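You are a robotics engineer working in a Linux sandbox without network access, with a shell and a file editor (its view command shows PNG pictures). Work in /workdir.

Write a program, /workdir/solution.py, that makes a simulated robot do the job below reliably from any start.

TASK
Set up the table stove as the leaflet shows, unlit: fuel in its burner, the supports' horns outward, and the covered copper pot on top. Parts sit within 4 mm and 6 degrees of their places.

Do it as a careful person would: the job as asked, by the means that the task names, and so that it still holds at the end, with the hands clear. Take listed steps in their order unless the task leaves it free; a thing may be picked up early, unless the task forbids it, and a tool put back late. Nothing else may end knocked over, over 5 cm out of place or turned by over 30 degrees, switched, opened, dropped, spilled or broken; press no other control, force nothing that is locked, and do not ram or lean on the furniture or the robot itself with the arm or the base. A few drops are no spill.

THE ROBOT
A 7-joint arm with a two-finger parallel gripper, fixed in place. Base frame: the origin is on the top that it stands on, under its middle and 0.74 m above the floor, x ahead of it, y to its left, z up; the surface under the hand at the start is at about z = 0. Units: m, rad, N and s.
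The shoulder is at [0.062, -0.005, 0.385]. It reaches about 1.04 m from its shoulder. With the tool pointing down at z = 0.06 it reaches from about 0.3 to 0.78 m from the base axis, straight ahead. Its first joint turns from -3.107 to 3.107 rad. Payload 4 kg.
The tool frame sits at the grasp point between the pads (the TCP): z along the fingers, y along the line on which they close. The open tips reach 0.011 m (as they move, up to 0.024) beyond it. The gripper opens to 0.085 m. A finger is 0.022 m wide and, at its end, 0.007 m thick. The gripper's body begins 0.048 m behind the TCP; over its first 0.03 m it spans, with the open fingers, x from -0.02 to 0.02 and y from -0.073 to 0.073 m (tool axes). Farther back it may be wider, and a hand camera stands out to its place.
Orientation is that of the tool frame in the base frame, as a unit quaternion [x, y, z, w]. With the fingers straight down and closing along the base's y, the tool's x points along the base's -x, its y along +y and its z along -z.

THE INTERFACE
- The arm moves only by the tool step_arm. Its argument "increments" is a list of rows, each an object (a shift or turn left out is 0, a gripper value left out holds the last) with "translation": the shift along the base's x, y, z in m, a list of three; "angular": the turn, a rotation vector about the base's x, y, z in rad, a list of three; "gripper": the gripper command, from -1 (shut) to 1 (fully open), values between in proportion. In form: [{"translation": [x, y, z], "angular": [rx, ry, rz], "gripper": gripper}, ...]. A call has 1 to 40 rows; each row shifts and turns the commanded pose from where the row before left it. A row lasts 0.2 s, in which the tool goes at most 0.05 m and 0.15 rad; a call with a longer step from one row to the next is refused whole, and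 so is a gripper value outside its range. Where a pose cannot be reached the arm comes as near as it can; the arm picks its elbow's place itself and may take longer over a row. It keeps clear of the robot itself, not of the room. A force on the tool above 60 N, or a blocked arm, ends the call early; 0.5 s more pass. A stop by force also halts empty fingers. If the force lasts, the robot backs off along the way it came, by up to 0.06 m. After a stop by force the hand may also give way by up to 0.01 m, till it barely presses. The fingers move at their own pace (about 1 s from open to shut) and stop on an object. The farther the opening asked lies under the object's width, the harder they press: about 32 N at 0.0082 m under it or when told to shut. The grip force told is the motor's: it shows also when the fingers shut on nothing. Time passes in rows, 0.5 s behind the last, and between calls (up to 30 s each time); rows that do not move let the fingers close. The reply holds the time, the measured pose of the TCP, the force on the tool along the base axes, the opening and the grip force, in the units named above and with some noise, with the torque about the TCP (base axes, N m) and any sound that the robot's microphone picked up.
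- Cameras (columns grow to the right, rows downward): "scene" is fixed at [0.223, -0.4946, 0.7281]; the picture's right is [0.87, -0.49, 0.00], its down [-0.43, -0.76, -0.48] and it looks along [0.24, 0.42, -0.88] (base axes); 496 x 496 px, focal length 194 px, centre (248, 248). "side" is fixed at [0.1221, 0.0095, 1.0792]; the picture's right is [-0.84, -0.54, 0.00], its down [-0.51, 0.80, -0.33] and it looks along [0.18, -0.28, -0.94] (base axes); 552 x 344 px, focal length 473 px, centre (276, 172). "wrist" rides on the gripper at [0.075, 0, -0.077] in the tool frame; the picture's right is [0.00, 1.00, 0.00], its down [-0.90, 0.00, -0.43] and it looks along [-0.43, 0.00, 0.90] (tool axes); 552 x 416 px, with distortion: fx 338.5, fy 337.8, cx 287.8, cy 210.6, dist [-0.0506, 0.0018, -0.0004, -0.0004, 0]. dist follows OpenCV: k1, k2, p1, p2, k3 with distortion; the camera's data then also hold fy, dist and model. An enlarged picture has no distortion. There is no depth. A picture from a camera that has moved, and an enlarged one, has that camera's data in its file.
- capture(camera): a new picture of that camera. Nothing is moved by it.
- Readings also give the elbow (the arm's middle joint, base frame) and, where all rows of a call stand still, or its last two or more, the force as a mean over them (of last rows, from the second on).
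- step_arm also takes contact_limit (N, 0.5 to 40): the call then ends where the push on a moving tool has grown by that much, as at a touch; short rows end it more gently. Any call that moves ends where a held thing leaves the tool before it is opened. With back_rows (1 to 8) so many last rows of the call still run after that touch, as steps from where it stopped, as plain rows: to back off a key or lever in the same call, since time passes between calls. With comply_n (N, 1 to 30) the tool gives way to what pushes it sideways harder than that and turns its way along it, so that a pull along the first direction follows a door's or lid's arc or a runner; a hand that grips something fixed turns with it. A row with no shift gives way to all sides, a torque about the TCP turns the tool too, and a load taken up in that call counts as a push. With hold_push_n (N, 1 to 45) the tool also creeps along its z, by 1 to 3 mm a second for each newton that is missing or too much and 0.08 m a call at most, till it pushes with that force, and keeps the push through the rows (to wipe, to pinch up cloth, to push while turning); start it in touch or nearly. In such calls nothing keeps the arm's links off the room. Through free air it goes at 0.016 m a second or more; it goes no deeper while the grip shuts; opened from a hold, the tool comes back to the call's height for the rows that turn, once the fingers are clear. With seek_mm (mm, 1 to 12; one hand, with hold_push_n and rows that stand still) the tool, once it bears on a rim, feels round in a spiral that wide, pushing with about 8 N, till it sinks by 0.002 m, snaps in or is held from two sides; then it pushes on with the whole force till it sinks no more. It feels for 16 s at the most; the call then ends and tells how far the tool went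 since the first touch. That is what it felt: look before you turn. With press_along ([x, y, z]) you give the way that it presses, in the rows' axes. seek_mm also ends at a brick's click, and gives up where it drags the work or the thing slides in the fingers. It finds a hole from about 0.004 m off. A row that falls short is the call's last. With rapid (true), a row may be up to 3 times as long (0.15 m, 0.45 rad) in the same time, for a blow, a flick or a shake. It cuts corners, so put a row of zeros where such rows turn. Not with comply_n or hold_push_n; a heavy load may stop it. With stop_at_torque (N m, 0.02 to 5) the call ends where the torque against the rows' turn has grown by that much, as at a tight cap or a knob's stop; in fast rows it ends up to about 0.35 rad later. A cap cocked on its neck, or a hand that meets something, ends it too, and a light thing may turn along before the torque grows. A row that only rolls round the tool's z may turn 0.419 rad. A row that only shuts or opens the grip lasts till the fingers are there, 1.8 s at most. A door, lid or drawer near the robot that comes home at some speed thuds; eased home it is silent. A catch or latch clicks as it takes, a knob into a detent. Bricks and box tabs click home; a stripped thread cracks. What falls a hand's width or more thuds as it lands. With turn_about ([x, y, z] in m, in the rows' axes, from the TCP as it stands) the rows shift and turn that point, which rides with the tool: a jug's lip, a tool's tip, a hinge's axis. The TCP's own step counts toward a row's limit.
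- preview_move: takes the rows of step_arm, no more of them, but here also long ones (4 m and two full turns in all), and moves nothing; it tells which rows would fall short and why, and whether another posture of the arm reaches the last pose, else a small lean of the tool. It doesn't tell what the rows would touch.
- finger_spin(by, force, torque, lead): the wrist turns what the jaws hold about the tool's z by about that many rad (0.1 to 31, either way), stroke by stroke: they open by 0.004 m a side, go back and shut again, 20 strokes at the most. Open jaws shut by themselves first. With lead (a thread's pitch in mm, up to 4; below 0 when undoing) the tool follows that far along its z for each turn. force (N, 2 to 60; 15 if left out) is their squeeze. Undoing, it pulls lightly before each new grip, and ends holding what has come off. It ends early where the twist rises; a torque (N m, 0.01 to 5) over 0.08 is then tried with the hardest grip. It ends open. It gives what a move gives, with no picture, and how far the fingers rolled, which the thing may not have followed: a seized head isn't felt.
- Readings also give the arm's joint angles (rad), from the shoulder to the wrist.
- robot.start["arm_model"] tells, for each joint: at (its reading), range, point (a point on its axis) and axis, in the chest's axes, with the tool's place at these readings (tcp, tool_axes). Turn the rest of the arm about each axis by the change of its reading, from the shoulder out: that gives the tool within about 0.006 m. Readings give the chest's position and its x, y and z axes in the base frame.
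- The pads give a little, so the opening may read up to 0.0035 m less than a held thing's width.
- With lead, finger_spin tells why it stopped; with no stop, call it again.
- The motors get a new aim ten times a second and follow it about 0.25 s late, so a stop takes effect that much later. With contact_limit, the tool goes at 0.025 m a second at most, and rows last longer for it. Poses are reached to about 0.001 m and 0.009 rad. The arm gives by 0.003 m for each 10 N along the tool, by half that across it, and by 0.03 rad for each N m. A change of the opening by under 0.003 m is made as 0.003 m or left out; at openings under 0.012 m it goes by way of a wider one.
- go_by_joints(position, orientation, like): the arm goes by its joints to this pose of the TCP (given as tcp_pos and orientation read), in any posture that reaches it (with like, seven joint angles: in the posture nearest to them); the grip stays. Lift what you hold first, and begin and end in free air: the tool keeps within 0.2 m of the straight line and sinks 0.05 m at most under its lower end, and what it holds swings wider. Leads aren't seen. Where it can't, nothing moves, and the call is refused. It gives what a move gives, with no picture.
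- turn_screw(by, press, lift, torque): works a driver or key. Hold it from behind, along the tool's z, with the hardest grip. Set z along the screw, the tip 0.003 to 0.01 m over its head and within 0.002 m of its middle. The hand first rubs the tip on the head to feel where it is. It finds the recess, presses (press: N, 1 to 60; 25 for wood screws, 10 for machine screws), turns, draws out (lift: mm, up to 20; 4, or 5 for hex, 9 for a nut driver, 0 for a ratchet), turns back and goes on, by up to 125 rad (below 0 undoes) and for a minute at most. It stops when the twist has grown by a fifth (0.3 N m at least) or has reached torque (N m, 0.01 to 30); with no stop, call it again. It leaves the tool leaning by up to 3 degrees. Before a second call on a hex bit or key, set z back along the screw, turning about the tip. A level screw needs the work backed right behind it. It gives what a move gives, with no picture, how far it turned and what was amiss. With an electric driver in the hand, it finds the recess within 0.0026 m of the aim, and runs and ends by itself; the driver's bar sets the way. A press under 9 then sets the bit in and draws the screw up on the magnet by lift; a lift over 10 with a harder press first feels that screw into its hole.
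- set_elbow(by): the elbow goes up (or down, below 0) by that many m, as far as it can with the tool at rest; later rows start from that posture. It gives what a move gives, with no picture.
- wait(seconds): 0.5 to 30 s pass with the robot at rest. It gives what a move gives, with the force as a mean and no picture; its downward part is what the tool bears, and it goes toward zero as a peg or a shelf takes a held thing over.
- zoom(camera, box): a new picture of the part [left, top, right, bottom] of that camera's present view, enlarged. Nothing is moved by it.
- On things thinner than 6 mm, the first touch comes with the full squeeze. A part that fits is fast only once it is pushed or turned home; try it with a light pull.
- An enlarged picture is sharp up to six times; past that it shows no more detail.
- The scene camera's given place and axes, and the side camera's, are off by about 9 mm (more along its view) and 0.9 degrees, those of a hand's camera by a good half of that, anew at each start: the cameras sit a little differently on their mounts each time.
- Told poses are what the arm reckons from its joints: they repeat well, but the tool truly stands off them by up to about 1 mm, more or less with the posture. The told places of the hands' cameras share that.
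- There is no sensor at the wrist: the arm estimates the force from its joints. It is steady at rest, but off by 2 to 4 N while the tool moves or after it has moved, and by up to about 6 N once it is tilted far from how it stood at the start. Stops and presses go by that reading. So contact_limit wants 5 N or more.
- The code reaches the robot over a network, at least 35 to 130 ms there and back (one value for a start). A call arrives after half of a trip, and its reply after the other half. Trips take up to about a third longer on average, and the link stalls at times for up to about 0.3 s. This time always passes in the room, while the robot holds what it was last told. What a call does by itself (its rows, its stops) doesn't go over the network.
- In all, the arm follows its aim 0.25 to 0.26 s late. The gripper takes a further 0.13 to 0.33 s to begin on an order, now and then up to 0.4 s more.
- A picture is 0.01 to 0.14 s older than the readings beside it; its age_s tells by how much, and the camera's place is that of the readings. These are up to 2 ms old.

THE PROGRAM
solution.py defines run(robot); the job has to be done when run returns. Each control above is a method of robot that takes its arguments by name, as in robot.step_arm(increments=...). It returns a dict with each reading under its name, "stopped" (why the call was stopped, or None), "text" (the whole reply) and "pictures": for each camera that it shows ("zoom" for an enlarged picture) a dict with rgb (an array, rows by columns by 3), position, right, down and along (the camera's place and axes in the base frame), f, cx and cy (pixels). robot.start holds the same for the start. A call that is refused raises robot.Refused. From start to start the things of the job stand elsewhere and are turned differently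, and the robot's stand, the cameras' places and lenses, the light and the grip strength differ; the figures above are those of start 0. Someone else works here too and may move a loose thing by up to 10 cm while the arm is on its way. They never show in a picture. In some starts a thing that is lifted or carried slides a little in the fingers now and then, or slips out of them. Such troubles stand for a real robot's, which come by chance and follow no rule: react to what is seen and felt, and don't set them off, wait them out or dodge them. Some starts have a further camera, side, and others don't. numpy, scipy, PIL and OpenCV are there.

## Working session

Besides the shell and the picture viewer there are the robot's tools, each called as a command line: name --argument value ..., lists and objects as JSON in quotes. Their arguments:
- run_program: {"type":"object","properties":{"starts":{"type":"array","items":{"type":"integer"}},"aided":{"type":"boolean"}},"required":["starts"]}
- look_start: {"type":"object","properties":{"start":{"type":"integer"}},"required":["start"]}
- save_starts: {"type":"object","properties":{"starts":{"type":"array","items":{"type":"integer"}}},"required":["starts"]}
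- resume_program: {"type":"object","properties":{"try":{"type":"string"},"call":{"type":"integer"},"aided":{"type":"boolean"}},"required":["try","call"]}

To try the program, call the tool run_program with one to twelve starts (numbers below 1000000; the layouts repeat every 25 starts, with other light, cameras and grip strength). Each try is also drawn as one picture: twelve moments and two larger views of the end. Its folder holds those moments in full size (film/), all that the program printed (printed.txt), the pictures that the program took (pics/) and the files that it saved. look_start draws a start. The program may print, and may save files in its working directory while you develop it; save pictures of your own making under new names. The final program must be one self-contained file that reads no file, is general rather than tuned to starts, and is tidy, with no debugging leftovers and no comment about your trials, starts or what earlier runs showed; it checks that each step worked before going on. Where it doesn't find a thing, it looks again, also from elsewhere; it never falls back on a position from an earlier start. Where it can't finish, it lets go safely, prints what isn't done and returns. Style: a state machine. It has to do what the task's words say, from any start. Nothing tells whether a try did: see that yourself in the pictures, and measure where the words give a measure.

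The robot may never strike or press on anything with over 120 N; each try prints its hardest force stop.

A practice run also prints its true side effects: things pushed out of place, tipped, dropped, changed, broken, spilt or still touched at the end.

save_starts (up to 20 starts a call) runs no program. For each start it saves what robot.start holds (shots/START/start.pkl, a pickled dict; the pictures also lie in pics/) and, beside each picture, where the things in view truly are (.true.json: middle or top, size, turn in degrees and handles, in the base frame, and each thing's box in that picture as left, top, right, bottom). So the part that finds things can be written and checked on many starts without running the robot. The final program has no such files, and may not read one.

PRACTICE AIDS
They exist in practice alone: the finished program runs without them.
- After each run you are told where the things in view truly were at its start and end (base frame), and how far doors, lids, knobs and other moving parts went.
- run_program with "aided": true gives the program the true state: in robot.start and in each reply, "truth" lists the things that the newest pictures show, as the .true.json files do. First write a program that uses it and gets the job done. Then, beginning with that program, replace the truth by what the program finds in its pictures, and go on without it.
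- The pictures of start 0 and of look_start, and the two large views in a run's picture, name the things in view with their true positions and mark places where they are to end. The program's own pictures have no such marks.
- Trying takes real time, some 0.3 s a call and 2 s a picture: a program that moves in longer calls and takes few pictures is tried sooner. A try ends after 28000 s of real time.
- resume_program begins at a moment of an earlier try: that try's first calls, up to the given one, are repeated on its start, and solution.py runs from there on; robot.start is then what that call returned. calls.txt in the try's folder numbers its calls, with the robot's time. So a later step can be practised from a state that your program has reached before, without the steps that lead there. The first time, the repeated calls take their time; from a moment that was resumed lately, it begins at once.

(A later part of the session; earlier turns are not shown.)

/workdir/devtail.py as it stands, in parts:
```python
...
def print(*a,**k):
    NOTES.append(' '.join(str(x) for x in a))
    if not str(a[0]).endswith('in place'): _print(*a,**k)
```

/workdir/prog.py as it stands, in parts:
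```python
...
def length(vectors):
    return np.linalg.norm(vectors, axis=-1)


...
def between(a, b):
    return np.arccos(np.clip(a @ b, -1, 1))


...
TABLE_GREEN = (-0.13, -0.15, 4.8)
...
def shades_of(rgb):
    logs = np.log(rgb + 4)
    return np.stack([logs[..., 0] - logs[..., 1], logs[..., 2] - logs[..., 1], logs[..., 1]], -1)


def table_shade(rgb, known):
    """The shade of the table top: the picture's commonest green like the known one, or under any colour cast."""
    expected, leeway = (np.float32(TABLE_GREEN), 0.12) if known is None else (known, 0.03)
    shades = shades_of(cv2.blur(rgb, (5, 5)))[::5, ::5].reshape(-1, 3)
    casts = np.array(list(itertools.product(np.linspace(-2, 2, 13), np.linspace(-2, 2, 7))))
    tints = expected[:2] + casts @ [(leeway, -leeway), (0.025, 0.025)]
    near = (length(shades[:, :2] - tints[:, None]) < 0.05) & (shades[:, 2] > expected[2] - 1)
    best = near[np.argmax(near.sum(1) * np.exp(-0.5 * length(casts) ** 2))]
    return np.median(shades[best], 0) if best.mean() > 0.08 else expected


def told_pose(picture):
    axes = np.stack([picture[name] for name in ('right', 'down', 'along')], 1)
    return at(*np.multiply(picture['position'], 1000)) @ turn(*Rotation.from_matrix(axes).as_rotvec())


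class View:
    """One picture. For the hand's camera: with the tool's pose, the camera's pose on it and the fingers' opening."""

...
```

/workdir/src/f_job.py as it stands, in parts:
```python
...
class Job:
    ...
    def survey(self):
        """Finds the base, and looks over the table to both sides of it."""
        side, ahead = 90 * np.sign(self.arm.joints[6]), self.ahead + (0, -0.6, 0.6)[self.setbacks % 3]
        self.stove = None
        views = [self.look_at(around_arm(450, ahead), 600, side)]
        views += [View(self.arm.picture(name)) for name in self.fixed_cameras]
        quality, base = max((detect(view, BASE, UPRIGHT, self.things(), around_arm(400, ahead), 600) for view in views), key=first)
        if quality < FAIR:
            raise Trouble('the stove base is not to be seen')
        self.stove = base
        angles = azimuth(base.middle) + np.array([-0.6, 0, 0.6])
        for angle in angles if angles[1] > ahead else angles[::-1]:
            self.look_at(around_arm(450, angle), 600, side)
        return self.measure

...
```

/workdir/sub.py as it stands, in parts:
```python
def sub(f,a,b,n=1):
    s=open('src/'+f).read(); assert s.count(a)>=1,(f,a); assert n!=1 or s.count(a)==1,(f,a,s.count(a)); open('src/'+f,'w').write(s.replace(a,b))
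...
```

```bash
cd /workdir; cp prog.py prog_old.py; python3 - <<'E'
from sub import *
between('d_vision.py','def table_shade(','def told_pose(','''def table_shade(rgb, known):
    """The shade of the table top: the picture's commonest like the known one or, in light of any warmth, its greenest."""
    shades = shades_of(cv2.blur(rgb, (5, 5)))[::5, ::5].reshape(-1, 3)
    warmth, green = np.array(list(itertools.product(np.linspace(-1, 1, 25), np.linspace(-1, 1, 11)))).T
    if known is None:
        expected, spans, odds = np.float32(TABLE_GREEN), (0.36, 0.125), np.exp(2 * green - 3 * warmth ** 2)
    else:
        expected, spans, odds = known, (0.06, 0.05), np.exp(-2 * green ** 2 - 2 * warmth ** 2)

    def near(tints):
        return (length(shades[:, :2] - tints[..., None, :2]) < 0.05) & (shades[:, 2] > expected[2] - 1)

    groups = near(expected[:2] + np.outer(warmth, [1, -1]) * spans[0] - np.outer(green, [1, 1]) * spans[1])
    best = groups[np.argmax(groups.sum(1) * odds)]
    return np.median(shades[near(np.median(shades[best], 0))], 0) if best.mean() > 0.05 else expected


''')
sub('f_job.py',"        self.stove = None\n        views = [self","        self.stove, self.table, self.views = None, None, []\n        views = [self")
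E
./build.sh dev; cat > t_cast3.py <<'E'
from dv import *
import prog_old
P=pickle.load(open('casts.pkl','rb')); n=0; D=[]
for s,p in sorted(P.items()):
    pics=dict(p['start']['pictures']); 
    if 'first' in p: pics['first']=p['first']['pictures']['wrist']
    for name,pic in pics.items():
        rgb=cv2.GaussianBlur(pic['rgb'].astype(np.float32),(0,0),.7); a=prog_old.table_shade(rgb,None); b=table_shade(rgb,None); n+=1; D.append(b-a)
        if length((a-b)[:2])>.035: print(s,name,a,b)
print(n,np.median(D,0))
# artificial casts on the first survey view
rng=np.random.default_rng(0); bad=0; m=0
for s,p in sorted(P.items()):
    if 'first' not in p or s==333: continue
    raw=p['first']['pictures']['wrist']['rgb'].astype(np.float32); ref=shades_of(raw*0+1); t0=table_shade(cv2.GaussianBlur(raw,(0,0),.7),None)
    for _ in range(3):
        u,w=rng.uniform(-.25,.25),rng.uniform(-.08,.08); g=np.exp([w+u,0,w-u]).astype(np.float32)
        t=table_shade(cv2.GaussianBlur(np.minimum((raw+4)*g-4,255).clip(0),(0,0),.7),None); m+=1
        if length(t[:2]-t0[:2]-[w+u,w-u])>.04: bad+=1; print('  cast',s,round(u,2),round(w,2),t-t0-[w+u,w-u,0])
print(bad,m)
E
python3 t_cast3.py
```

```text
3 scene [-0.04 -0.16  4.73] [-0.16 -0.16  4.88]
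4 scene [-0.05 -0.15  4.96] [-0.18 -0.14  5.15]
6 scene [-0.02 -0.18  4.5 ] [-0.16 -0.11  4.71]
7 scene [-0.1  -0.12  4.99] [ 0.02 -0.19  4.78]
8 scene [-0.13 -0.15  4.8 ] [ 0.01 -0.17  4.71]
18 scene [-0.   -0.19  4.67] [-0.12 -0.18  4.82]
23 scene [-0.01 -0.2   4.61] [-0.15 -0.17  4.89]
24 scene [-0.04 -0.16  4.66] [-0.18 -0.11  4.79]
107 scene [-0.15 -0.11  4.82] [-0.01 -0.16  4.66]
208 scene [-0.15 -0.15  4.89] [-0.03 -0.16  4.66]
229 scene [-0.13 -0.15  4.8 ] [-0.16 -0.13  4.83]
231 side [-0.02 -0.2   4.6 ] [-0.13 -0.18  4.86]
313 scene [-0.13 -0.15  4.8 ] [-0.17 -0.13  4.89]
327 scene [-0.13 -0.13  4.78] [-0.01 -0.17  4.71]
333 wrist [-0.3   0.1   4.98] [-0.43  0.    4.83]
333 first [-0.29  0.09  4.84] [-0.42 -0.    4.9 ]
1004 scene [-0.13 -0.15  4.8 ] [-0.02 -0.07  4.79]
369 [ 0. -0. -0.]
0 195
```

```bash
cd /workdir && ls && wc -l src/*.py && cat build.sh && cat devtail.py
```

```text
ba.py
build.sh
cal.pkl
cal2.npy
cam.py
casts.pkl
col.pkl
col2.pkl
common.py
devhead.py
devtail.py
dims.py
dv.py
hv.py
lg.py
m2.py
mont.py
notes.py
pics
pics.py
prof.out
prog.py
prog_old.py
replay.py
rp.py
runs
s1.log
s2.log
shots
show.py
snap.py
snap12.pkl
snaps
solution.py
src
src_014b
src_016
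src_017
src_018b
src_021
start0
sub.py
sup.pkl
t.py
t_333.py
t_333b.py
t_cand.py
t_cast.py
t_cast2.py
t_cast3.py
t_check.py
t_col.py
t_drag.py
t_drag2.py
t_find.py
t_flip.py
t_hand.py
t_hand2.py
t_hand3.py
t_hand4.py
t_hand5.py
t_hold.py
t_insp.py
t_leaf.py
t_lean.py
t_nov.py
t_plan.py
t_pot.py
t_potlean.py
t_potlean2.py
t_room.py
t_see.py
t_stress.py
t_stress2.py
t_sup.py
t_why.py
v
  304 src/a_geometry.py
   65 src/b_parts.py
  158 src/c_hand.py
  527 src/d_vision.py
  202 src/e_plan.py
  597 src/f_job.py
 1853 total
#!/bin/bash
# build.sh [dev|final]: joins src/*.py into prog.py (for offline tests) and solution.py
cd /workdir; cat src/*.py > prog.py
if [ "$1" = dev ]; then cat prog.py devtail.py > solution.py; elif [ "$1" = final ]; then grep -v '# DEV$' prog.py > solution.py; fi


# ---- dev logging
import pickle, time, traceback
class Tap:
    def __init__(s, robot): s._r=robot; s.start=robot.start; s.Refused=robot.Refused; s.log=[('start',{},robot.start)]
    def __getattr__(s,name):
        f=getattr(s._r,name)
        def call(**kw):
            try: r=f(**kw)
            except s.Refused as e:
                s.log.append((name,kw,str(e))); print('#%d REFUSED'%(len(s.log)-1),name,str(e)[:80],np.round(kw.get('like',0),2)); raise
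            s.log.append((name,kw,r))
            if r.get('stopped'): (print if 'changed by as much' not in r['stopped'] else lambda *a:NOTES.append(a[0]+' touch '+str(r['force'])))('#%d'%(len(s.log)-1),name,'stopped:',r['stopped'][:150],r['width'])
            return r
        return call
def run(robot):
    np.set_printoptions(precision=2,suppress=True,linewidth=200)
    t=Tap(robot); w=time.time()
    try:
        hooks(t)
        Job(t).run()
    except Exception: traceback.print_exc(file=__import__('sys').stdout)
    finally:
        pickle.dump(t.log,open('log.pkl','wb')); pickle.dump(SNAPS,open('snaps.pkl','wb')); open('notes.txt','w').write('\n'.join(x for i,x in enumerate(NOTES) if not i or x!=NOTES[i-1])); print('calls',len(t.log),'t',[e[2]['t'] for e in t.log if isinstance(e[2],dict) and 't' in e[2]][-1],'wall %.0f'%(time.time()-w))
def hooks(t):
    def wrapm(name,after):
        f=getattr(Job,name)
        def g(self,*a,**k):
            before=dict(self.__dict__)
            try: r=None; r=f(self,*a,**k); return r
            finally:
                try: after(self,before,r,*a)
                except Exception as e: print('hook',name,repr(e))
        g.__name__=name; setattr(Job,name,g)
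    def six(T): return np.r_[T[:3,3],rotation_of(T)/DEG].round(1).tolist()
    def n(): return '#%d'%(len(t.log)-1)
    def mh(s,b,r,view):
        P=at(z=15); d=inverse(P)@s.hold@inverse(b['hold'])@P
        note(n(),'hold',six(d),'q %.2f w %.1f kept %.2f slid %.2f'%(r,s.arm.width,*fit_held.log[:2]))
    def note(*a): t.notes.append(' '.join(str(x) for x in a))
    t.notes=NOTES
    wrapm('measure_hold',mh)
    wrapm('see_stove',lambda s,b,r,view:note('   stove',six(inverse(s.stove.pose)@r),'q %.2f'%view.edge_match(Thing(s.stove.shape,r),s.others(s.stove))))
    wrapm('height_over',lambda s,b,r,T:note(n(),'at',six(inverse(T)@s.arm.pose@s.hold)))
    wrapm('check',lambda s,b,r:note(n(),'check',six(s.debug[0]),np.round(np.hstack(s.debug[1:]),2)))
    wrapm('pick',lambda s,b,r:note(n(),'picked',s.step.shape.name,round(s.debug[0],2),six(s.debug[1])) if r==s.place else print(n(),'no grasp') if r else 0)
    wrapm('measure',lambda s,b,r:print('camera',six(inverse(b['camera'])@s.camera),'found',len(s.movables())))
    wrapm('inspect',lambda s,b,r,*a:print(n(),'found' if r else 'not found',['%.2f %d %d %d up %.2f %.2f %.2f'%(q,*x.middle,*x.pose[2,:3]) for q,x in sorted(s.debug,key=first)[::-1][:1]]) if s.debug is not b.get('debug') else 0)
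    look=Job.look
    def parts(x):
        return x.shape.name,x.pose.copy(),[(S.name,m.pose) for m in x.shape.solids if isinstance(m,Moved) for S in (CUP,BLOCK,SPREADER,SUPPORT,RING,POT,LID) if m.solid is S.solids[0]]
    def snapping(s):
        v=look(s); fr=__import__('sys')._getframe(1); caller=fr.f_code.co_name
        if caller=='look_at': caller=fr.f_back.f_code.co_name
        SNAPS.append(dict(i=len(t.log)-1,state=caller,tool=s.arm.pose,width=s.arm.width,camera=s.camera,table=s.table,step=s.step.shape.name if s.steps else None,sw=s.step.width,full=list(s.full_slots),last=s.last_seen,
            things=[parts(x) for x in s.things()],hold=s.hold,part=None if s.part is None else s.part.pose.copy(),joints=s.arm.joints,bare=list(s.bare_spots)))
        return v
    Job.look=snapping; Job.debug=None
    rng=np.random.default_rng(int(t.start['pictures']['wrist']['rgb'].sum()))
    todo={k for k,p in DROPS.items() if rng.random()<p}
    travel=Job.travel
    def dropping(s,goal):
        k=10-len(s.steps)
        if s.hold is None or k not in todo: return travel(s,goal)
        todo.discard(k); f=rng.uniform(0.05,1)**1.7
        route=[s.arm.pose]+plan_route(s.arm,goal,s.tool_points(),s.things(),72)
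        d=np.r_[0,np.cumsum([length((a-b)[:3,3]) for a,b in zip(route,route[1:])])]; j=np.searchsorted(d,f*d[-1]); u=(f*d[-1]-d[j-1])/(d[j]-d[j-1])
        for p in route[1:j]: s.arm.swing(p)
        a,b=(s.arm.joints if j==1 else posture(route[j-1])),posture(route[j]); s.arm.swing(tool_pose(a+u*(b-a)))
        print(n(),'PRACTICE DROP',s.step.shape.name,six(inverse(s.stove.pose)@s.arm.pose@s.hold)[:3])
        s.arm.grip(min(s.step.width+14,OPEN)); s.mind_grip()
    Job.travel=dropping
    place=Job.place; once=[1]
    def twisting(s):
        if TWIST and s.step.shape is POT and once: once.pop(); s.hold=s.hold@turn(z=TWIST*DEG); s.part.pose=s.arm.pose@s.hold; print(n(),'PRACTICE TWIST')
        return place(s)
    twisting.__name__='place'; Job.place=twisting
DROPS={}
TWIST=0
NOTES=[];SNAPS=[]
_print=print
def print(*a,**k):
    NOTES.append(' '.join(str(x) for x in a))
    if not str(a[0]).endswith('in place'): _print(*a,**k)
```

```bash
cd /workdir && cat src/f_job.py
```

```text
# ---------------------------------------------------------------- the job

GRAVE, PATIENCE = 6, 20  # the weight of a grave setback, and of all that are borne in one step


class Job:
    """The state machine. Each state is a method that returns the next one."""

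    def __init__(self, robot):
        self.arm = Arm(robot)
        self.camera = inverse(self.arm.pose) @ told_pose(robot.start['pictures']['wrist'])
        self.fixed_cameras = [name for name in robot.start['pictures'] if name != 'wrist']
        self.ahead = azimuth(self.arm.pose[:3, 3])
        self.table, self.views = None, []
        self.stand = Thing(STAND, UPRIGHT)
        self.fixtures = [self.stand, Thing(POST, at(-48, 172))]
        self.stove = self.rack = self.leaflet = None
        self.loose, self.bare_spots, self.laid = {}, [], []
        self.full_slots, self.taken_seats = list(RACK_SLOTS), []
        self.steps = list(STEPS)
        self.centre = np.eye(4)
        self.part = self.hold = self.last_seen = None
        self.setbacks = self.misses = 0
        self.barred = []

    def run(self):
        state, last_resorts = self.survey, iter([self.put_aside, self.let_down, self.back_off])
        while state:
            try:
                state = state()
            except (Trouble, ValueError, self.arm.robot.Refused) as trouble:
                print(f'{state.__name__}: {trouble}')
                self.setbacks += getattr(trouble, 'weight', 1)
                state = self.recover if self.setbacks < PATIENCE else next(last_resorts, None)
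        print('Not done: ' + ', '.join(step.shape.name for step in self.steps) if self.steps else 'The stove is set up.')

    # ------------------------------------------------------------ what is known of the room

    @property
    def step(self):
        return self.steps[0]

    @property
    def from_rack(self):
        """Whether the step's part still stands in the holder."""
        return self.step.shape is SUPPORT and len(self.full_slots) == sum(step.shape is SUPPORT for step in self.steps)

    @property
    def source(self):
        """The thing that the step's part is, or stands in."""
        return self.rack if self.from_rack else self.loose.get(self.step.shape)

    @source.setter
    def source(self, thing):
        if self.from_rack:
            self.rack = thing
        else:
            self.loose[self.step.shape] = thing

    def movables(self, *but):
        return [thing for thing in (self.rack, *self.loose.values()) if thing and thing not in but]

    def things(self, *but):
        return [thing for thing in (*self.fixtures, self.stove) if thing and thing not in but] + self.movables(*but)

    def others(self, thing):
        """All that may hide a thing, the part in the hand included."""
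        held = [self.part] if self.hold is not None and thing is not self.part else []
        return self.things(thing) + held

    def seats(self):
        """The part's poses on the stove that will do and are still free."""
        return [seat for seat in self.step.seats if all(seat is not taken for taken in self.taken_seats)]

    def seat_of(self, part):
        """The seat in which the part sits, if there is one."""
        pose, turning = inverse(self.stove.pose) @ part.pose, {POT: 3, SUPPORT: 5}.get(part.shape, 9)
        return next((seat for seat in self.seats()
                     if alike(pose, seat, 3, turning * DEG) and pose[2, 2] > np.cos(5 * DEG)), None)

    def table_spot(self, point, margin):
        """The nearest spot of the table that lies this far in from its edges."""
        inset = np.array([margin, margin, 0])
        seen = np.clip(apply(inverse(self.leaflet.pose), point), TABLE_LOW + inset, TABLE_HIGH - inset)
        return apply(self.leaflet.pose, seen)

    def is_on_table(self, point, margin=0):
        return length((self.table_spot(point, margin) - point)[:2]) < 1

    def joints_at(self, pose):
        """The joints for a pose, unless the elbow has no room there or the arm has been stopped on its way to it."""
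        joints = posture(pose)
        if joints is None or any(alike(pose, other, 80, 0.6) for other in self.barred):
            return None
        return joints if clearance(elbow_points(joints), self.fixtures) > 15 else None

    def tool_points(self):
        points = hand_points(round(self.arm.width))
        if self.hold is None:
            return points
        return np.vstack([points, apply(self.hold, self.part.shape.corners[::3])])

    def is_gripping(self):
        return self.arm.squeeze > 5 and abs(self.arm.width - self.step.width) < min(3.5, self.step.width / 2)

    def height_over(self, target):
        return (self.arm.pose @ self.hold - target)[2, 3]

    # ------------------------------------------------------------ moving

    def travel(self, goal):
        floor = 110 if self.hold is None else 72
        route = plan_route(self.arm, goal, self.tool_points(), self.things(), floor)
        if route is None:
            raise Trouble('no clear way')
        for pose in route:
            self.arm.swing(pose)
            self.mind_grip()
            if self.arm.stopped:
                self.barred += [pose, goal]
                raise Trouble(self.arm.stopped, GRAVE)

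    def slide(self, goal, pace=15.0):
        self.arm.slide(goal, pace)
        if self.arm.stopped:
            raise Trouble(self.arm.stopped)
        self.mind_grip()

    def mind_grip(self):
        if self.hold is not None and not self.is_gripping():
            raise Trouble(f'the {self.step.shape.name} has slipped')

    def lower(self, depth, push):
        self.arm.slide(at(z=-depth) @ self.arm.pose, pace=3, contact_limit=push)

    def let_go(self):
        self.last_seen, self.hold = apply(self.arm.pose @ self.hold, self.part.shape.middle), None
        self.arm.grip(self.step.opening)
        self.slide(self.arm.pose @ at(z=-APPROACH))

    def put_down(self):
        """Leaves the held part on a bare spot of the table."""
        rest, _ = self.plan_rest(self.hold, self.arm.joints, self.things(), 8)
        if rest is None:
            raise Trouble(f'no place to put the {self.step.shape.name} down')
        self.travel(at(z=45) @ rest @ inverse(self.hold))
        self.lower(52, 8)
        self.source = Thing(self.step.shape, rest)
        self.laid.append(rest)
        self.let_go()

    # ------------------------------------------------------------ looking

    def look(self):
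        view = View(self.arm.picture('wrist'), self.table, self.arm.pose, self.camera, self.arm.width)
        if self.table is None:
            self.table = view.table
        self.views = self.views[-11:] + [view]
        if self.hold is not None:
            self.part.pose = self.arm.pose @ self.hold
        return view

    def look_at(self, target, distance, spin=None, slant=0):
        """A picture of a point. In degrees, `spin` asks for the camera's side from straight outward, `slant` from plumb."""
        options, things = [], self.things()
        for own_spin, own_slant in itertools.product(range(-150, 151, 30), (-25, -13, 0, 13, 25, 37)):
            turned = facing(azimuth(target) + own_spin * DEG, (CAMERA_LEAN - own_slant) * DEG)
            camera = turned @ self.camera
            pose = at(*(target - distance * (camera[:3, 2] - 0.08 * camera[:3, 1]) - camera[:3, 3])) @ turned
            joints = self.joints_at(pose)
            if joints is not None:
                cost = 0.5 * np.abs(joints - self.arm.joints).max() if spin is None else abs(own_spin - spin) / 30
                hidden = clearance(target - np.outer(np.arange(35, distance, 8), camera[:3, 2]), things) < 6
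                options.append((cost + abs(own_slant - slant) / 12 + 2 * abs(joints[2]) + (joints[5] < 0) + 2.5 * hidden, pose))
        pose, _ = cheapest(options, lambda pose: tightness(clearance(apply(pose, self.tool_points()), things), 30), 4)
        if pose is None:
            raise Trouble('no place to look from')
        self.travel(pose)
        return self.look()

    def best_detection(self, views, shape, rest, centre, reach, but=None):
        best, others = (GOOD, None), self.others(but)
        for view in views:
            quality, thing = detect(view, shape, rest, others, centre, reach)
            if quality > best[0]:
                best = quality, thing
                if quality > SURE and view.share_in_sight(thing, others) > 0.95:
                    break
        return best[1]

    def confirm(self, view, thing):
        """Whether a resting thing is seen at or near its place, which is then corrected."""
        turns = (0, 180) if thing is self.rack or thing.shape is SUPPORT else (0,)
        trials = [(Thing(thing.shape, thing.pose @ turn(z=angle * DEG)), 0.03 * (angle == 180)) for angle in turns]
        quality, trial = max(((settle(view, trial, self.others(thing), 6) - doubt, trial) for trial, doubt in trials), key=first)
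        if quality < GOOD:
            moved = self.best_detection([view], thing.shape, thing.pose, thing.middle, 140, thing)
            trial = moved or (trial if view.edge_match(trial, self.others(thing)) > LIKELY else None)
        if trial:
            thing.pose = trial.pose
        return trial is not None

    def review(self, view, *but):
        """Follows those things in the view that have been moved."""
        for thing in self.movables(*but):
            if view.share_in_sight(thing, self.others(thing)) > 0.6:
                self.confirm(view, thing)

    def sightings(self, view, centre, reach):
        """What may be the step's source in a view: on the table, on the stove or in a slot. The likeliest comes first."""
        shape, things, found = rack_with(self.full_slots) if self.from_rack else self.step.shape, self.things(), []
        poses = rests(shape, 0)
        if not self.from_rack:
            nooks = [self.stove.pose @ seat for seat in self.seats()[:4 if shape.period else 1]]
            poses += rests(shape, PLATE_TOP) + [at(z=nooks[0][2, 3] + self.step.caught)]
            if shape is SUPPORT and self.rack:
                nooks += [self.rack.pose @ slot for slot in RACK_SLOTS if all(slot is not full for full in self.full_slots)]
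            found += [(settle(view, thing, things, 4), thing) for thing in (Thing(shape, nook) for nook in nooks)]
        table = apply(self.leaflet.pose, box_points(TABLE_LOW + [15, 15, 0], TABLE_HIGH, 60))
        new = suspects(view, view.novelty(shape.material, table, [self.stand, self.leaflet]), shape, centre, reach)
        for resting in (Thing(shape, pose) for pose in poses):
            spots = [] if shape is SUPPORT else candidates(view, resting, centre, reach, 3)
            spots += [view.in_line(spot, resting.middle[2]) for spot in new]
            spots = [spot for spot in spots if self.is_on_table(spot)
                     and (resting.bottom < 1 or length((spot - self.stove.middle)[:2]) < 110)]
            found.append(examine(view, shape, resting.pose, things, spots, 0.5))
        return sorted(((quality, view, thing) for quality, thing in found if quality > FAINT), key=first, reverse=True)

    def inspect(self, view, centre, reach):
        """Looks closely, from two sides, at what is likeliest to be the step's source. Gives that source, if it is."""
        known = [self.stove, *self.movables()]
        views = [view.muting(known)]
        seen = self.sightings(views[0], centre, reach)
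        if not seen:
            return None
        spot = seen[0][2].middle
        for spin in np.array([60, -60]) * np.sign(self.arm.joints[6]):
            views.append(self.look_at(spot, 260, spin, 37).muting(known))
            seen += self.sightings(views[-1], spot, 70)
        found = locate(views, sorted(seen, key=first, reverse=True)[:8], self.things())
        quality, thing = max(found, key=lambda entry: entry[0] * (1 + 0.05 * entry[1].pose[2, 2]))
        self.debug = found  # DEV
        expected = self.last_seen is not None and length(thing.middle - self.last_seen) < 250
        least = GOOD if not expected else LIKELY if self.setbacks < GRAVE else FAIR
        return thing if quality > least else None

    def measure_hold(self, view):
        """Fits the part in the hand, where it may have slid or swung between the pads. Tells how well it matches."""
        pads = self.arm.pose @ at(z=tip_reach(self.arm.width) - 10)
        behind = [thing for thing in (self.stove, self.rack) if thing]
        match = fit_held(view.muting(behind, self.part), self.part, self.others(self.part), pads, self.step.wall)
        self.hold = inverse(self.arm.pose) @ self.part.pose
        return match

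    def see_stove(self, view):
        """Where the stove appears in this view; the small errors that the picture has, it has for a held part, too."""
        seen, others = Thing(self.stove.shape, self.stove.pose), self.others(self.stove)
        fit([view], seen, others, seen.pose @ at(z=PLATE_TOP), [2, 2, 1, 0.004, 0.004, 0.01])
        if view.edge_match(seen, others) < FAIR and view.edge_points(seen, others)[2].sum() > 30:
            self.confirm(self.look_at(self.stove.middle, 420), self.stove)
            self.stove.pose = turned_like(self.stove.pose, seen.pose)
            raise Trouble('the stove is not where it was')
        return seen.pose

    # ------------------------------------------------------------ planning

    def choose_grasp(self, part):
        """The best grasp with which the part can be set in its place, or else stood upright, or else laid down anew."""
        aims = self.plan_place, functools.partial(self.plan_rest, upright=True), self.plan_rest
        for plan_next, step in itertools.product(aims, (BY_EDGES, BY_FACES) if part.shape is SUPPORT else (self.step,)):
            self.steps[0] = step
            grasp = self.plan_grasp(part, plan_next)
            if grasp is not None:
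                return grasp
        return None

    def plan_grasp(self, part, plan_next):
        step, others, options = self.step, self.things(self.source), []
        things = [*others, self.rack if self.from_rack else part]
        for grasp in grasps(step, step.tilts, step.pinch) if part.pose[2, 2] > 0.85 else fallen_grasps(step, part):
            pose = part.pose @ grasp
            joints = self.joints_at(pose)
            if joints is not None:
                end_on = part.shape is SUPPORT and unit((grasp @ self.camera)[:3, 3] - [0, 0, step.pinch])[2] > np.cos(15 * DEG)
                options.append((awkwardness(pose, joints, self.arm.joints) + 4 * end_on, grasp))

        def rate(grasp):
            pose = part.pose @ grasp
            way = along_way(hand_points(round(step.opening)), pose @ at(z=-APPROACH), pose)
            if posture(pose @ at(z=-APPROACH)) is None or posture(at(z=60) @ pose) is None or clearance(way, things).min() < 1.5:
                return np.inf
            return tightness(clearance(way, others).min(), 1.5) + plan_next(inverse(grasp), posture(pose), others, 2)[1]
< truncated lines 295-313 >
...e(end) is None for end in ends):
                return np.inf
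            return tightness(min(clearance(along_way(hand_points(0), pose, end), others).min() for end in ends), 1)

        return cheapest(options, rate, 8)[0]

    def plan_release(self, places, rise, hold, joints_before, things, enough):
        """The best of several places, each given with its cost, for a part that comes down from `rise` above it."""
        options, least = [], 1 if self.hold is None else -1
        for cost, place in places:
            pose = place @ inverse(hold)
            joints = self.joints_at(pose) if pose[2, 2] < -0.3 else None
            if joints is not None:
                options.append((cost + awkwardness(pose, joints, joints_before), place))

        def rate(place):
            pose = place @ inverse(hold)
            above, behind = at(z=rise) @ pose, pose @ at(z=-APPROACH)
            if posture(above) is None or posture(behind) is None:
                return np.inf
            ways = [along_way(hand_points(round(self.step.width)), above, pose),
                    along_way(hand_points(round(self.step.opening)), behind, pose)]
            return tightness(clearance(np.vstack(ways), things).min(), least)

        return cheapest(options, rate, enough)

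    def plan_place(self, hold, joints_before, things, enough):
        places = [(0, self.stove.pose @ seat) for seat in self.seats()]
        return self.plan_release(places, self.step.entry + 30, hold, joints_before, things, enough)

    def plan_rest(self, hold, joints_before, things, enough, upright=False):
        shape = self.step.shape
        spots = [spot for spot in self.bare_spots[-4:]
                 if all(thing.distance(spot + circle(shape.reach, 12, 10)[:, :3]).min() > 8 for thing in things)]
        places = [(cost + 3 * sum(alike(pose, before, 120, 1.2) for before in self.laid), pose)
                  for cost, pose in resting_places(shape, rests(shape, 0)[:1 if upright else None], hold, spots)]
        return self.plan_release(places, 45, hold, joints_before, things, enough)

    # ------------------------------------------------------------ states

    def survey(self):
        """Finds the base, and looks over the table to both sides of it."""
        side, ahead = 90 * np.sign(self.arm.joints[6]), self.ahead + (0, -0.6, 0.6)[self.setbacks % 3]
        self.stove, self.table, self.views = None, None, []
        views = [self.look_at(around_arm(450, ahead), 600, side)]
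        views += [View(self.arm.picture(name)) for name in self.fixed_cameras]
        quality, base = max((detect(view, BASE, UPRIGHT, self.things(), around_arm(400, ahead), 600) for view in views), key=first)
        if quality < FAIR:
            raise Trouble('the stove base is not to be seen')
        self.stove = base
        angles = azimuth(base.middle) + np.array([-0.6, 0, 0.6])
        for angle in angles if angles[1] > ahead else angles[::-1]:
            self.look_at(around_arm(450, angle), 600, side)
        return self.measure

    def measure(self):
        """Learns from the base how the camera truly sits on the hand, then finds the leaflet and the parts."""
        side = np.sign(self.arm.joints[6])
        base, close = self.stove, []
        for spin, slant in ((90, 0), (30, 25), (-30, 0), (-120, 25)):
            view = self.look_at(base.middle, 270, side * spin, slant)
            _, seen = detect(view, BASE, UPRIGHT, [], base.middle, 130)
            if seen is None:
                raise Trouble('the stove base is not where it was')
            seen.pose = turned_like(seen.pose, base.pose)
            trials = [fit([view], Thing(BASE, at(*(lift * unit(view.eye - seen.middle))) @ seen.pose), [], at(*seen.middle),
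                          [8, 8, 8, 0.01, 0.01, 0.04], (12, 8, 5, 3, 2)) for lift in (-16, 0, 16)]
            best = max(trials, key=lambda trial: view.edge_match(trial, []))
            if not close:
                base.pose = seen.pose
            view.pose = base.pose @ inverse(best.pose) @ view.pose
            close.append(view)
        camera = calibrate(close, base, self.camera)
        if min(view.edge_match(base, []) for view in close) < GOOD:
            raise Trouble('the views of the base disagree')
        self.camera = camera
        for view in self.views:
            view.pose = view.tool @ camera
        self.leaflet = detect_leaflet(self.views, base)
        if self.leaflet is None:
            raise Trouble('the leaflet is not to be seen')
        self.fixtures += [self.leaflet, Thing(WALLS, self.leaflet.pose)]
        base.pose = turned_like(base.pose, self.leaflet.pose)
        for shape in (POT, LID, RING, SPREADER, CUP, BLOCK):
            self.loose[shape] = self.best_detection(self.views, shape, UPRIGHT, base.middle, 620)
        self.rack = self.best_detection(self.views, rack_with(self.full_slots), UPRIGHT, base.middle, 450)
        return self.choose

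    def choose(self):
        if not self.steps:
            return self.finish
        return self.pick if self.source else self.find

    def find(self):
        """Looks for the step's part: round the place where it was last, then all over the table."""
        spins = np.roll([90, 0, -90, 60, -30], -self.setbacks) * np.sign(self.arm.joints[6])
        lookouts = [] if self.last_seen is None else [(self.last_seen, 380, spin) for spin in spins[:2]]
        lookouts += [(around_arm(420, azimuth(self.stove.middle) + angle), 520, spins[0]) for angle in (0, 0.55, 1, -0.55, -1)]
        self.arm.grip(OPEN)
        for target, distance, spin in lookouts:
            view = self.look_at(self.table_spot(target, 120), distance, spin)
            self.review(view)
            thing = self.inspect(view, target, distance)
            if thing and not self.from_rack and self.seat_of(thing) is not None:
                self.part = thing
                return self.tick_off
            if thing:
                self.source = thing
                return self.pick
        raise Trouble(f'the {self.step.shape.name} is not to be seen', GRAVE)

    def drag(self):
        """Draws a part that the fingers can't get round into the open, with their shut tips pressed on it."""
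        part = self.source
        plan = None if self.from_rack else self.plan_drag(part)
        if plan is None:
            self.source = None
            raise Trouble(f'no way to take the {self.step.shape.name}', GRAVE)
        pose, shift = plan
        self.arm.grip(0)
        self.travel(at(z=45) @ pose)
        self.source, self.last_seen = None, part.middle + shift
        self.lower(49, 8)
        self.arm.slide(at(*shift) @ self.arm.pose, pace=4, hold_push_n=8, press_along=[0, 0, -1])
        self.slide(at(z=45) @ self.arm.pose)
        raise Trouble(f'the {self.step.shape.name} had to be drawn into the open')

    def pick(self):
        """Brings the open fingers round the part, following it by sight, then grips and lifts it."""
        source, from_rack = self.source, self.from_rack
        for _ in range(4):
            slot = min(self.full_slots, key=lambda slot: length((source.pose @ slot)[:2, 3])) if from_rack else UPRIGHT
            other_slots = [other for other in self.full_slots if other is not slot]
            part, self.last_seen = Thing(self.step.shape, source.pose @ slot), source.middle
            grasp, step = self.choose_grasp(part), self.step
            if grasp is None:
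                return self.drag
            self.arm.grip(step.opening)
            planned = part.pose @ grasp
            self.travel(planned @ at(z=-APPROACH))
            view = self.look()
            if not self.confirm(view, source):
                self.source = None
                raise Trouble(f'the {step.shape.name} is not where it was')
            self.review(view, source)
            part.pose = source.pose @ slot
            beside = [Thing(rack_with(other_slots), source.pose)] if from_rack else self.things(source)
            if step.shape is SUPPORT and part.pose[2, 2] > 0.85:
                fit([view], part, beside, part.pose, [1, 1, 0, 0.015, 0.005, 0.015], (4, 3, 2))
            pose = part.pose @ grasp
            way = along_way(hand_points(round(step.opening)), pose @ at(z=-APPROACH), pose)
            if alike(pose, planned, 12, 9 * DEG) and clearance(way, self.things()).min() > 0.5:
                break
        else:
            raise Trouble(f'no steady sight of the {step.shape.name}')
        self.slide(pose @ at(z=15 - APPROACH))
        self.arm.slide(pose, pace=5, contact_limit=10)
        if not alike(self.arm.pose, pose, 4, 3 * DEG):
            raise Trouble(f'the fingers do not get round the {step.shape.name}')
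        view = self.look()
        fit([view], part, beside, at(*part.middle), [1, 1, 0, 0, 0, 0.005])
        self.debug = view.edge_match(part, beside), inverse(pose) @ part.pose @ grasp  # DEV
        if view.edge_match(part, beside) < POOR:
            raise Trouble(f'the {step.shape.name} is not between the fingers')
        self.arm.grip(0)
        if not self.is_gripping():
            raise Trouble(f'the fingers missed the {step.shape.name}')
        if from_rack:
            self.full_slots, self.rack.shape = other_slots, rack_with(other_slots)
        else:
            self.source = None
        if part.bottom < 3 and all(length((part.middle - spot)[:2]) > 50 for spot in self.bare_spots):
            self.bare_spots.append(part.middle * [1, 1, 0])
        x, _, z = (inverse(self.arm.pose) @ part.pose @ grasp)[:3, 3]
        self.part, self.hold, self.misses = part, at(x, 0, z) @ inverse(grasp), 0
        self.slide(at(z=35) @ self.arm.pose, pace=10)
        self.measure_hold(self.look())
        return self.place

    def place(self):
        """Carries the part over its seat, lines it up by sight and lowers it by touch."""
        step = self.step
        seat, _ = self.plan_place(self.hold, self.arm.joints, self.things(), 5)
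        if seat is None or self.misses == len(NUDGES):
            return self.regrasp
        seat = self.centre @ inverse(self.stove.pose) @ seat
        self.travel(at(z=step.entry + 28) @ self.stove.pose @ seat @ inverse(self.hold))
        for height in (12, 7):
            view, hold = self.look(), self.hold
            if self.measure_hold(view) < POOR:
                return self.regrasp
            if not alike(hold, self.hold, 4, 4 * DEG):
                raise Trouble(f'the {step.shape.name} has shifted in the fingers')
            nudge = NUDGES[self.misses] * unit(np.cross(self.arm.pose[:3, 1], [0, 0, 1]))
            target = at(*nudge) @ self.see_stove(view) @ seat
            self.slide(at(z=step.entry + height) @ target @ inverse(self.hold), pace=8)
        for height in (4, 3, 2, 2):
            self.slide(at(z=step.entry + height) @ target @ inverse(self.hold), pace=8)
            if length((self.arm.pose @ self.hold - target)[:2, 3]) < step.play:
                break
        for push in (9, 14):
            aim = min(self.height_over(target), 0) - 4
            self.lower(self.height_over(target) - aim, push)
            self.mind_grip()
            if aim + 1.5 < self.height_over(target) < 2:
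                break
        if self.height_over(target) > step.caught:
            self.misses += 1
            raise Trouble(f'the {step.shape.name} stops {self.height_over(target):.0f} mm short', 0.5)
        self.part.pose = self.stove.pose @ seat
        self.let_go()
        return self.check

    def regrasp(self):
        self.put_down()
        raise Trouble(f'the {self.step.shape.name} has to be taken anew')

    def check(self):
        """Sees whether the part that was let go sits in its place."""
        step, view = self.step, self.look()
        seat = inverse(self.stove.pose) @ self.part.pose
        both = Thing(self.stove.shape.plus(step.shape, seat), self.stove.pose)
        fit([view], both, self.things(self.stove), both.pose @ at(z=PLATE_TOP), [2, 2, 1, 0.004, 0.004, 0.01])
        others = [Thing(self.stove.shape, both.pose), *self.things(self.stove)]
        trials = [Thing(step.shape, both.pose @ seat @ way) for way in (UPRIGHT, HALF_TURN)[:1 + (step.shape is SUPPORT)]]
        seen = max((fit([view], trial, others, trial.pose, [2, 2, 0.5, 0.02, 0.02, 0.03]) for trial in trials),
                   key=lambda trial: view.edge_match(trial, others))
        if step.shape is POT and not find_handles(view, seen, others):
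            raise Trouble("the pot's handles are not to be seen")
        self.part.pose = self.stove.pose @ inverse(both.pose) @ seen.pose
        self.debug = inverse(both.pose @ seat) @ seen.pose, view.edge_match(seen, others), view.colour_match(seen, others)[0]  # DEV
        if view.edge_match(seen, others) < FAIR or self.seat_of(self.part) is None:
            raise Trouble(f'the {step.shape.name} is not in its place')
        return self.tick_off

    def tick_off(self):
        """Counts the part to the stove. Pot and lid leave the stove's middle only to stay near the part under them."""
        shape, seat = self.step.shape, self.seat_of(self.part)
        shift = (inverse(self.stove.pose) @ self.part.pose - seat)[:2, 3]
        self.stove.shape = self.stove.shape.plus(shape, at(*shift) @ seat)
        self.centre = at(*unit(shift) * max(length(shift) - 1, 0)) if shape in (RING, POT) else np.eye(4)
        self.taken_seats.append(seat)
        print(f'{shape.name}: in place')
        self.steps.pop(0)
        self.last_seen, self.laid, self.setbacks = None, [], 0
        return self.choose

    def recover(self):
        """Gets clear after a setback, and takes the job up again where it stands."""
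        if self.leaflet is None:
            return self.survey
        if self.hold is not None and self.is_gripping():
            self.slide(at(z=25) @ self.arm.pose)
            return self.place
        self.back_off()
        return self.choose

    def back_off(self):
        if self.hold is not None:
            self.last_seen, self.hold = apply(self.arm.pose @ self.hold, self.part.shape.middle), None
        if self.steps:
            self.arm.grip(self.step.opening)
        if clearance(apply(self.arm.pose, self.tool_points()), self.things()) < 35:
            self.slide(self.arm.pose @ at(z=-50))

    def put_aside(self):
        """Gives up, and leaves what the hand holds on a bare spot."""
        if self.hold is not None and self.is_gripping():
            self.slide(at(z=25) @ self.arm.pose)
            self.put_down()
        return self.back_off

    def let_down(self):
        """Gives up, and sets what the hand holds down where it is."""
        if self.hold is not None and self.is_gripping():
            self.lower(Thing(self.part.shape, self.arm.pose @ self.hold).bottom + 5, 8)
            self.let_go()
        return self.back_off

    def finish(self):
        self.slide(at(z=60) @ self.arm.pose)


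def run(robot):
    Job(robot).run()
```

```bash
cd /workdir && ./build.sh dev && grep -n "DROPS=\|TWIST=" solution.py && cat runs/021_start348/notes.txt | head -70
```

```text
1932:DROPS={}
1933:TWIST=0
camera [-2.0, -5.3, 2.8, 0.4, -0.1, 0.4] found 7
#28 hold [1.2, 0.1, -5.2, -0.1, 5.1, -0.0] q 0.52 w 49.9 kept 0.35 slid 0.52
#28 picked fuel cup 0.36 [-0.4, 0.2, -0.1, -0.0, 0.0, 0.0]
#31 hold [-0.0, -0.1, 0.0, 0.4, 0.0, 0.0] q 0.50 w 49.9 kept 0.43 slid 0.50
   stove [0.1, 0.5, 0.0, -0.1, -0.0, -0.1] q 0.92
#33 hold [-0.1, -0.3, -0.0, 0.3, 0.0, 0.0] q 0.53 w 49.9 kept 0.50 slid 0.53
   stove [0.3, 0.5, 0.3, -0.0, -0.1, -0.0] q 0.88
#35 at [0.2, -0.0, 11.6, 0.2, -0.5, -0.4]
#36 touch [-2.2, 0.0, -0.1]
#36 at [0.6, -0.9, 8.6, 0.3, -0.3, -0.4]
#37 touch [-0.1, 0.7, -0.8]
#37 at [0.6, -0.6, 8.6, 0.3, -0.3, -0.4]
place: the fuel cup stops 9 mm short
#40 hold [-0.4, -0.5, 0.2, -0.3, -4.8, -0.1] q 0.53 w 49.9 kept 0.39 slid 0.53
place: the fuel cup has shifted in the fingers
#43 hold [0.0, -0.1, -0.0, -0.1, -0.0, -0.0] q 0.56 w 49.9 kept 0.56 slid 0.56
   stove [-0.1, 0.5, 0.2, -0.1, 0.0, -0.1] q 0.94
#45 hold [0.0, -0.0, -0.0, 0.0, -0.0, -0.0] q 0.61 w 49.9 kept 0.59 slid 0.61
   stove [0.3, -0.1, 0.6, -0.1, -0.1, -0.0] q 0.83
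#48 at [0.1, 0.4, 10.0, 0.1, -0.4, 0.0]
#49 touch [0.3, 0.6, 0.2]
#49 at [0.1, -0.5, 7.7, 0.1, -0.4, 0.0]
#50 touch [0.2, 0.8, -0.1]
#50 at [0.3, -0.6, 7.6, 0.1, -0.4, 0.0]
place: the fuel cup stops 8 mm short
#53 hold [-0.2, 0.2, -0.0, -0.2, -2.3, -0.1] q 0.60 w 49.9 kept 0.48 slid 0.60
   stove [-0.1, 0.3, -0.4, -0.1, -0.1, -0.0] q 0.94
#55 hold [0.0, -0.1, -0.0, 0.1, -0.0, 0.0] q 0.60 w 49.9 kept 0.55 slid 0.60
   stove [0.1, -0.2, 0.8, -0.1, -0.0, -0.0] q 0.86
#57 at [0.5, 0.0, 10.9, 0.1, 0.2, 0.0]
#58 touch [-0.8, 0.8, 1.4]
#58 at [0.1, -1.1, 7.6, 0.0, 0.0, 0.0]
#59 touch [-0.8, 1.7, 0.0]
#59 at [-0.0, -1.2, 7.5, 0.0, 0.0, 0.0]
place: the fuel cup stops 7 mm short
#62 hold [-0.7, 1.3, 1.0, 0.1, -4.8, 0.1] q 0.58 w 49.9 kept 0.44 slid 0.58
place: the fuel cup has shifted in the fingers
#65 hold [-0.1, 0.0, -0.0, -0.0, 0.0, 0.0] q 0.65 w 49.9 kept 0.58 slid 0.65
   stove [0.0, 0.3, 0.1, -0.0, -0.1, -0.0] q 0.94
#67 hold [-0.0, -0.0, -0.0, 0.2, 0.0, 0.1] q 0.65 w 49.9 kept 0.63 slid 0.65
   stove [-0.1, 0.4, 0.0, -0.1, -0.0, -0.0] q 0.94
#69 at [-0.5, -0.1, 10.8, -0.1, 0.1, -0.0]
#70 touch [0.1, 0.6, 1.1]
#70 at [0.5, 0.3, 6.0, 0.0, 0.0, -0.0]
#71 touch [-0.4, 1.6, 1.5]
#71 at [0.6, 0.2, 5.9, -0.1, -0.0, -0.0]
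place: the fuel cup stops 6 mm short
#74 hold [-0.0, 0.0, -0.0, 0.0, 0.0, 0.0] q 0.62 w 49.9 kept 0.59 slid 0.62
   stove [-0.2, 0.3, 0.4, -0.0, -0.0, -0.0] q 0.94
#76 hold [-0.0, 0.0, -0.0, -0.1, 0.0, -0.0] q 0.60 w 49.9 kept 0.58 slid 0.60
   stove [0.0, 0.6, 0.0, -0.0, -0.0, -0.1] q 0.86
#79 at [0.3, 0.3, 9.9, -0.0, 0.0, 0.1]
#80 touch [-0.3, 0.4, -0.3]
#80 at [0.6, 0.3, 9.4, -0.1, -0.2, 0.0]
#81 touch [-0.9, 1.1, 0.1]
#81 at [0.2, -0.4, 7.9, -0.0, -0.1, -0.2]
place: the fuel cup stops 8 mm short
#84 hold [-2.2, -0.4, 1.7, 0.2, -11.6, 0.2] q 0.94 w 49.9 kept 0.43 slid 0.94
place: the fuel cup has shifted in the fingers
#87 hold [-0.1, -0.0, 0.1, 0.4, 0.0, 0.2] q 0.98 w 49.9 kept 0.98 slid 0.98
   stove [0.1, 0.3, -0.0, -0.1, 0.0, 0.0] q 0.95
#89 hold [-0.0, -0.0, 0.0, 0.2, 0.0, 0.1] q 0.98 w 49.9 kept 0.98 slid 0.98
   stove [-0.3, 0.0, -0.0, -0.1, 0.0, -0.1] q 0.96
#91 at [-0.6, 0.0, 11.1, 0.0, -0.1, 0.0]
#92 touch [-1.3, 1.5, 0.1]
#92 at [1.1, 3.4, 3.6, 0.1, -0.4, 0.2]
#93 at [1.3, 3.4, 2.2, -0.0, -0.5, 0.1]
#96 check [-0.0, -0.2, 0.2, -0.1, 0.1, -0.0] [0.97 0.89]
fuel cup: in place
#108 hold [0.0, 0.1, -0.0, -0.0, 0.0, -0.0] q 0.94 w 36.7 kept 0.94 slid 0.94
```

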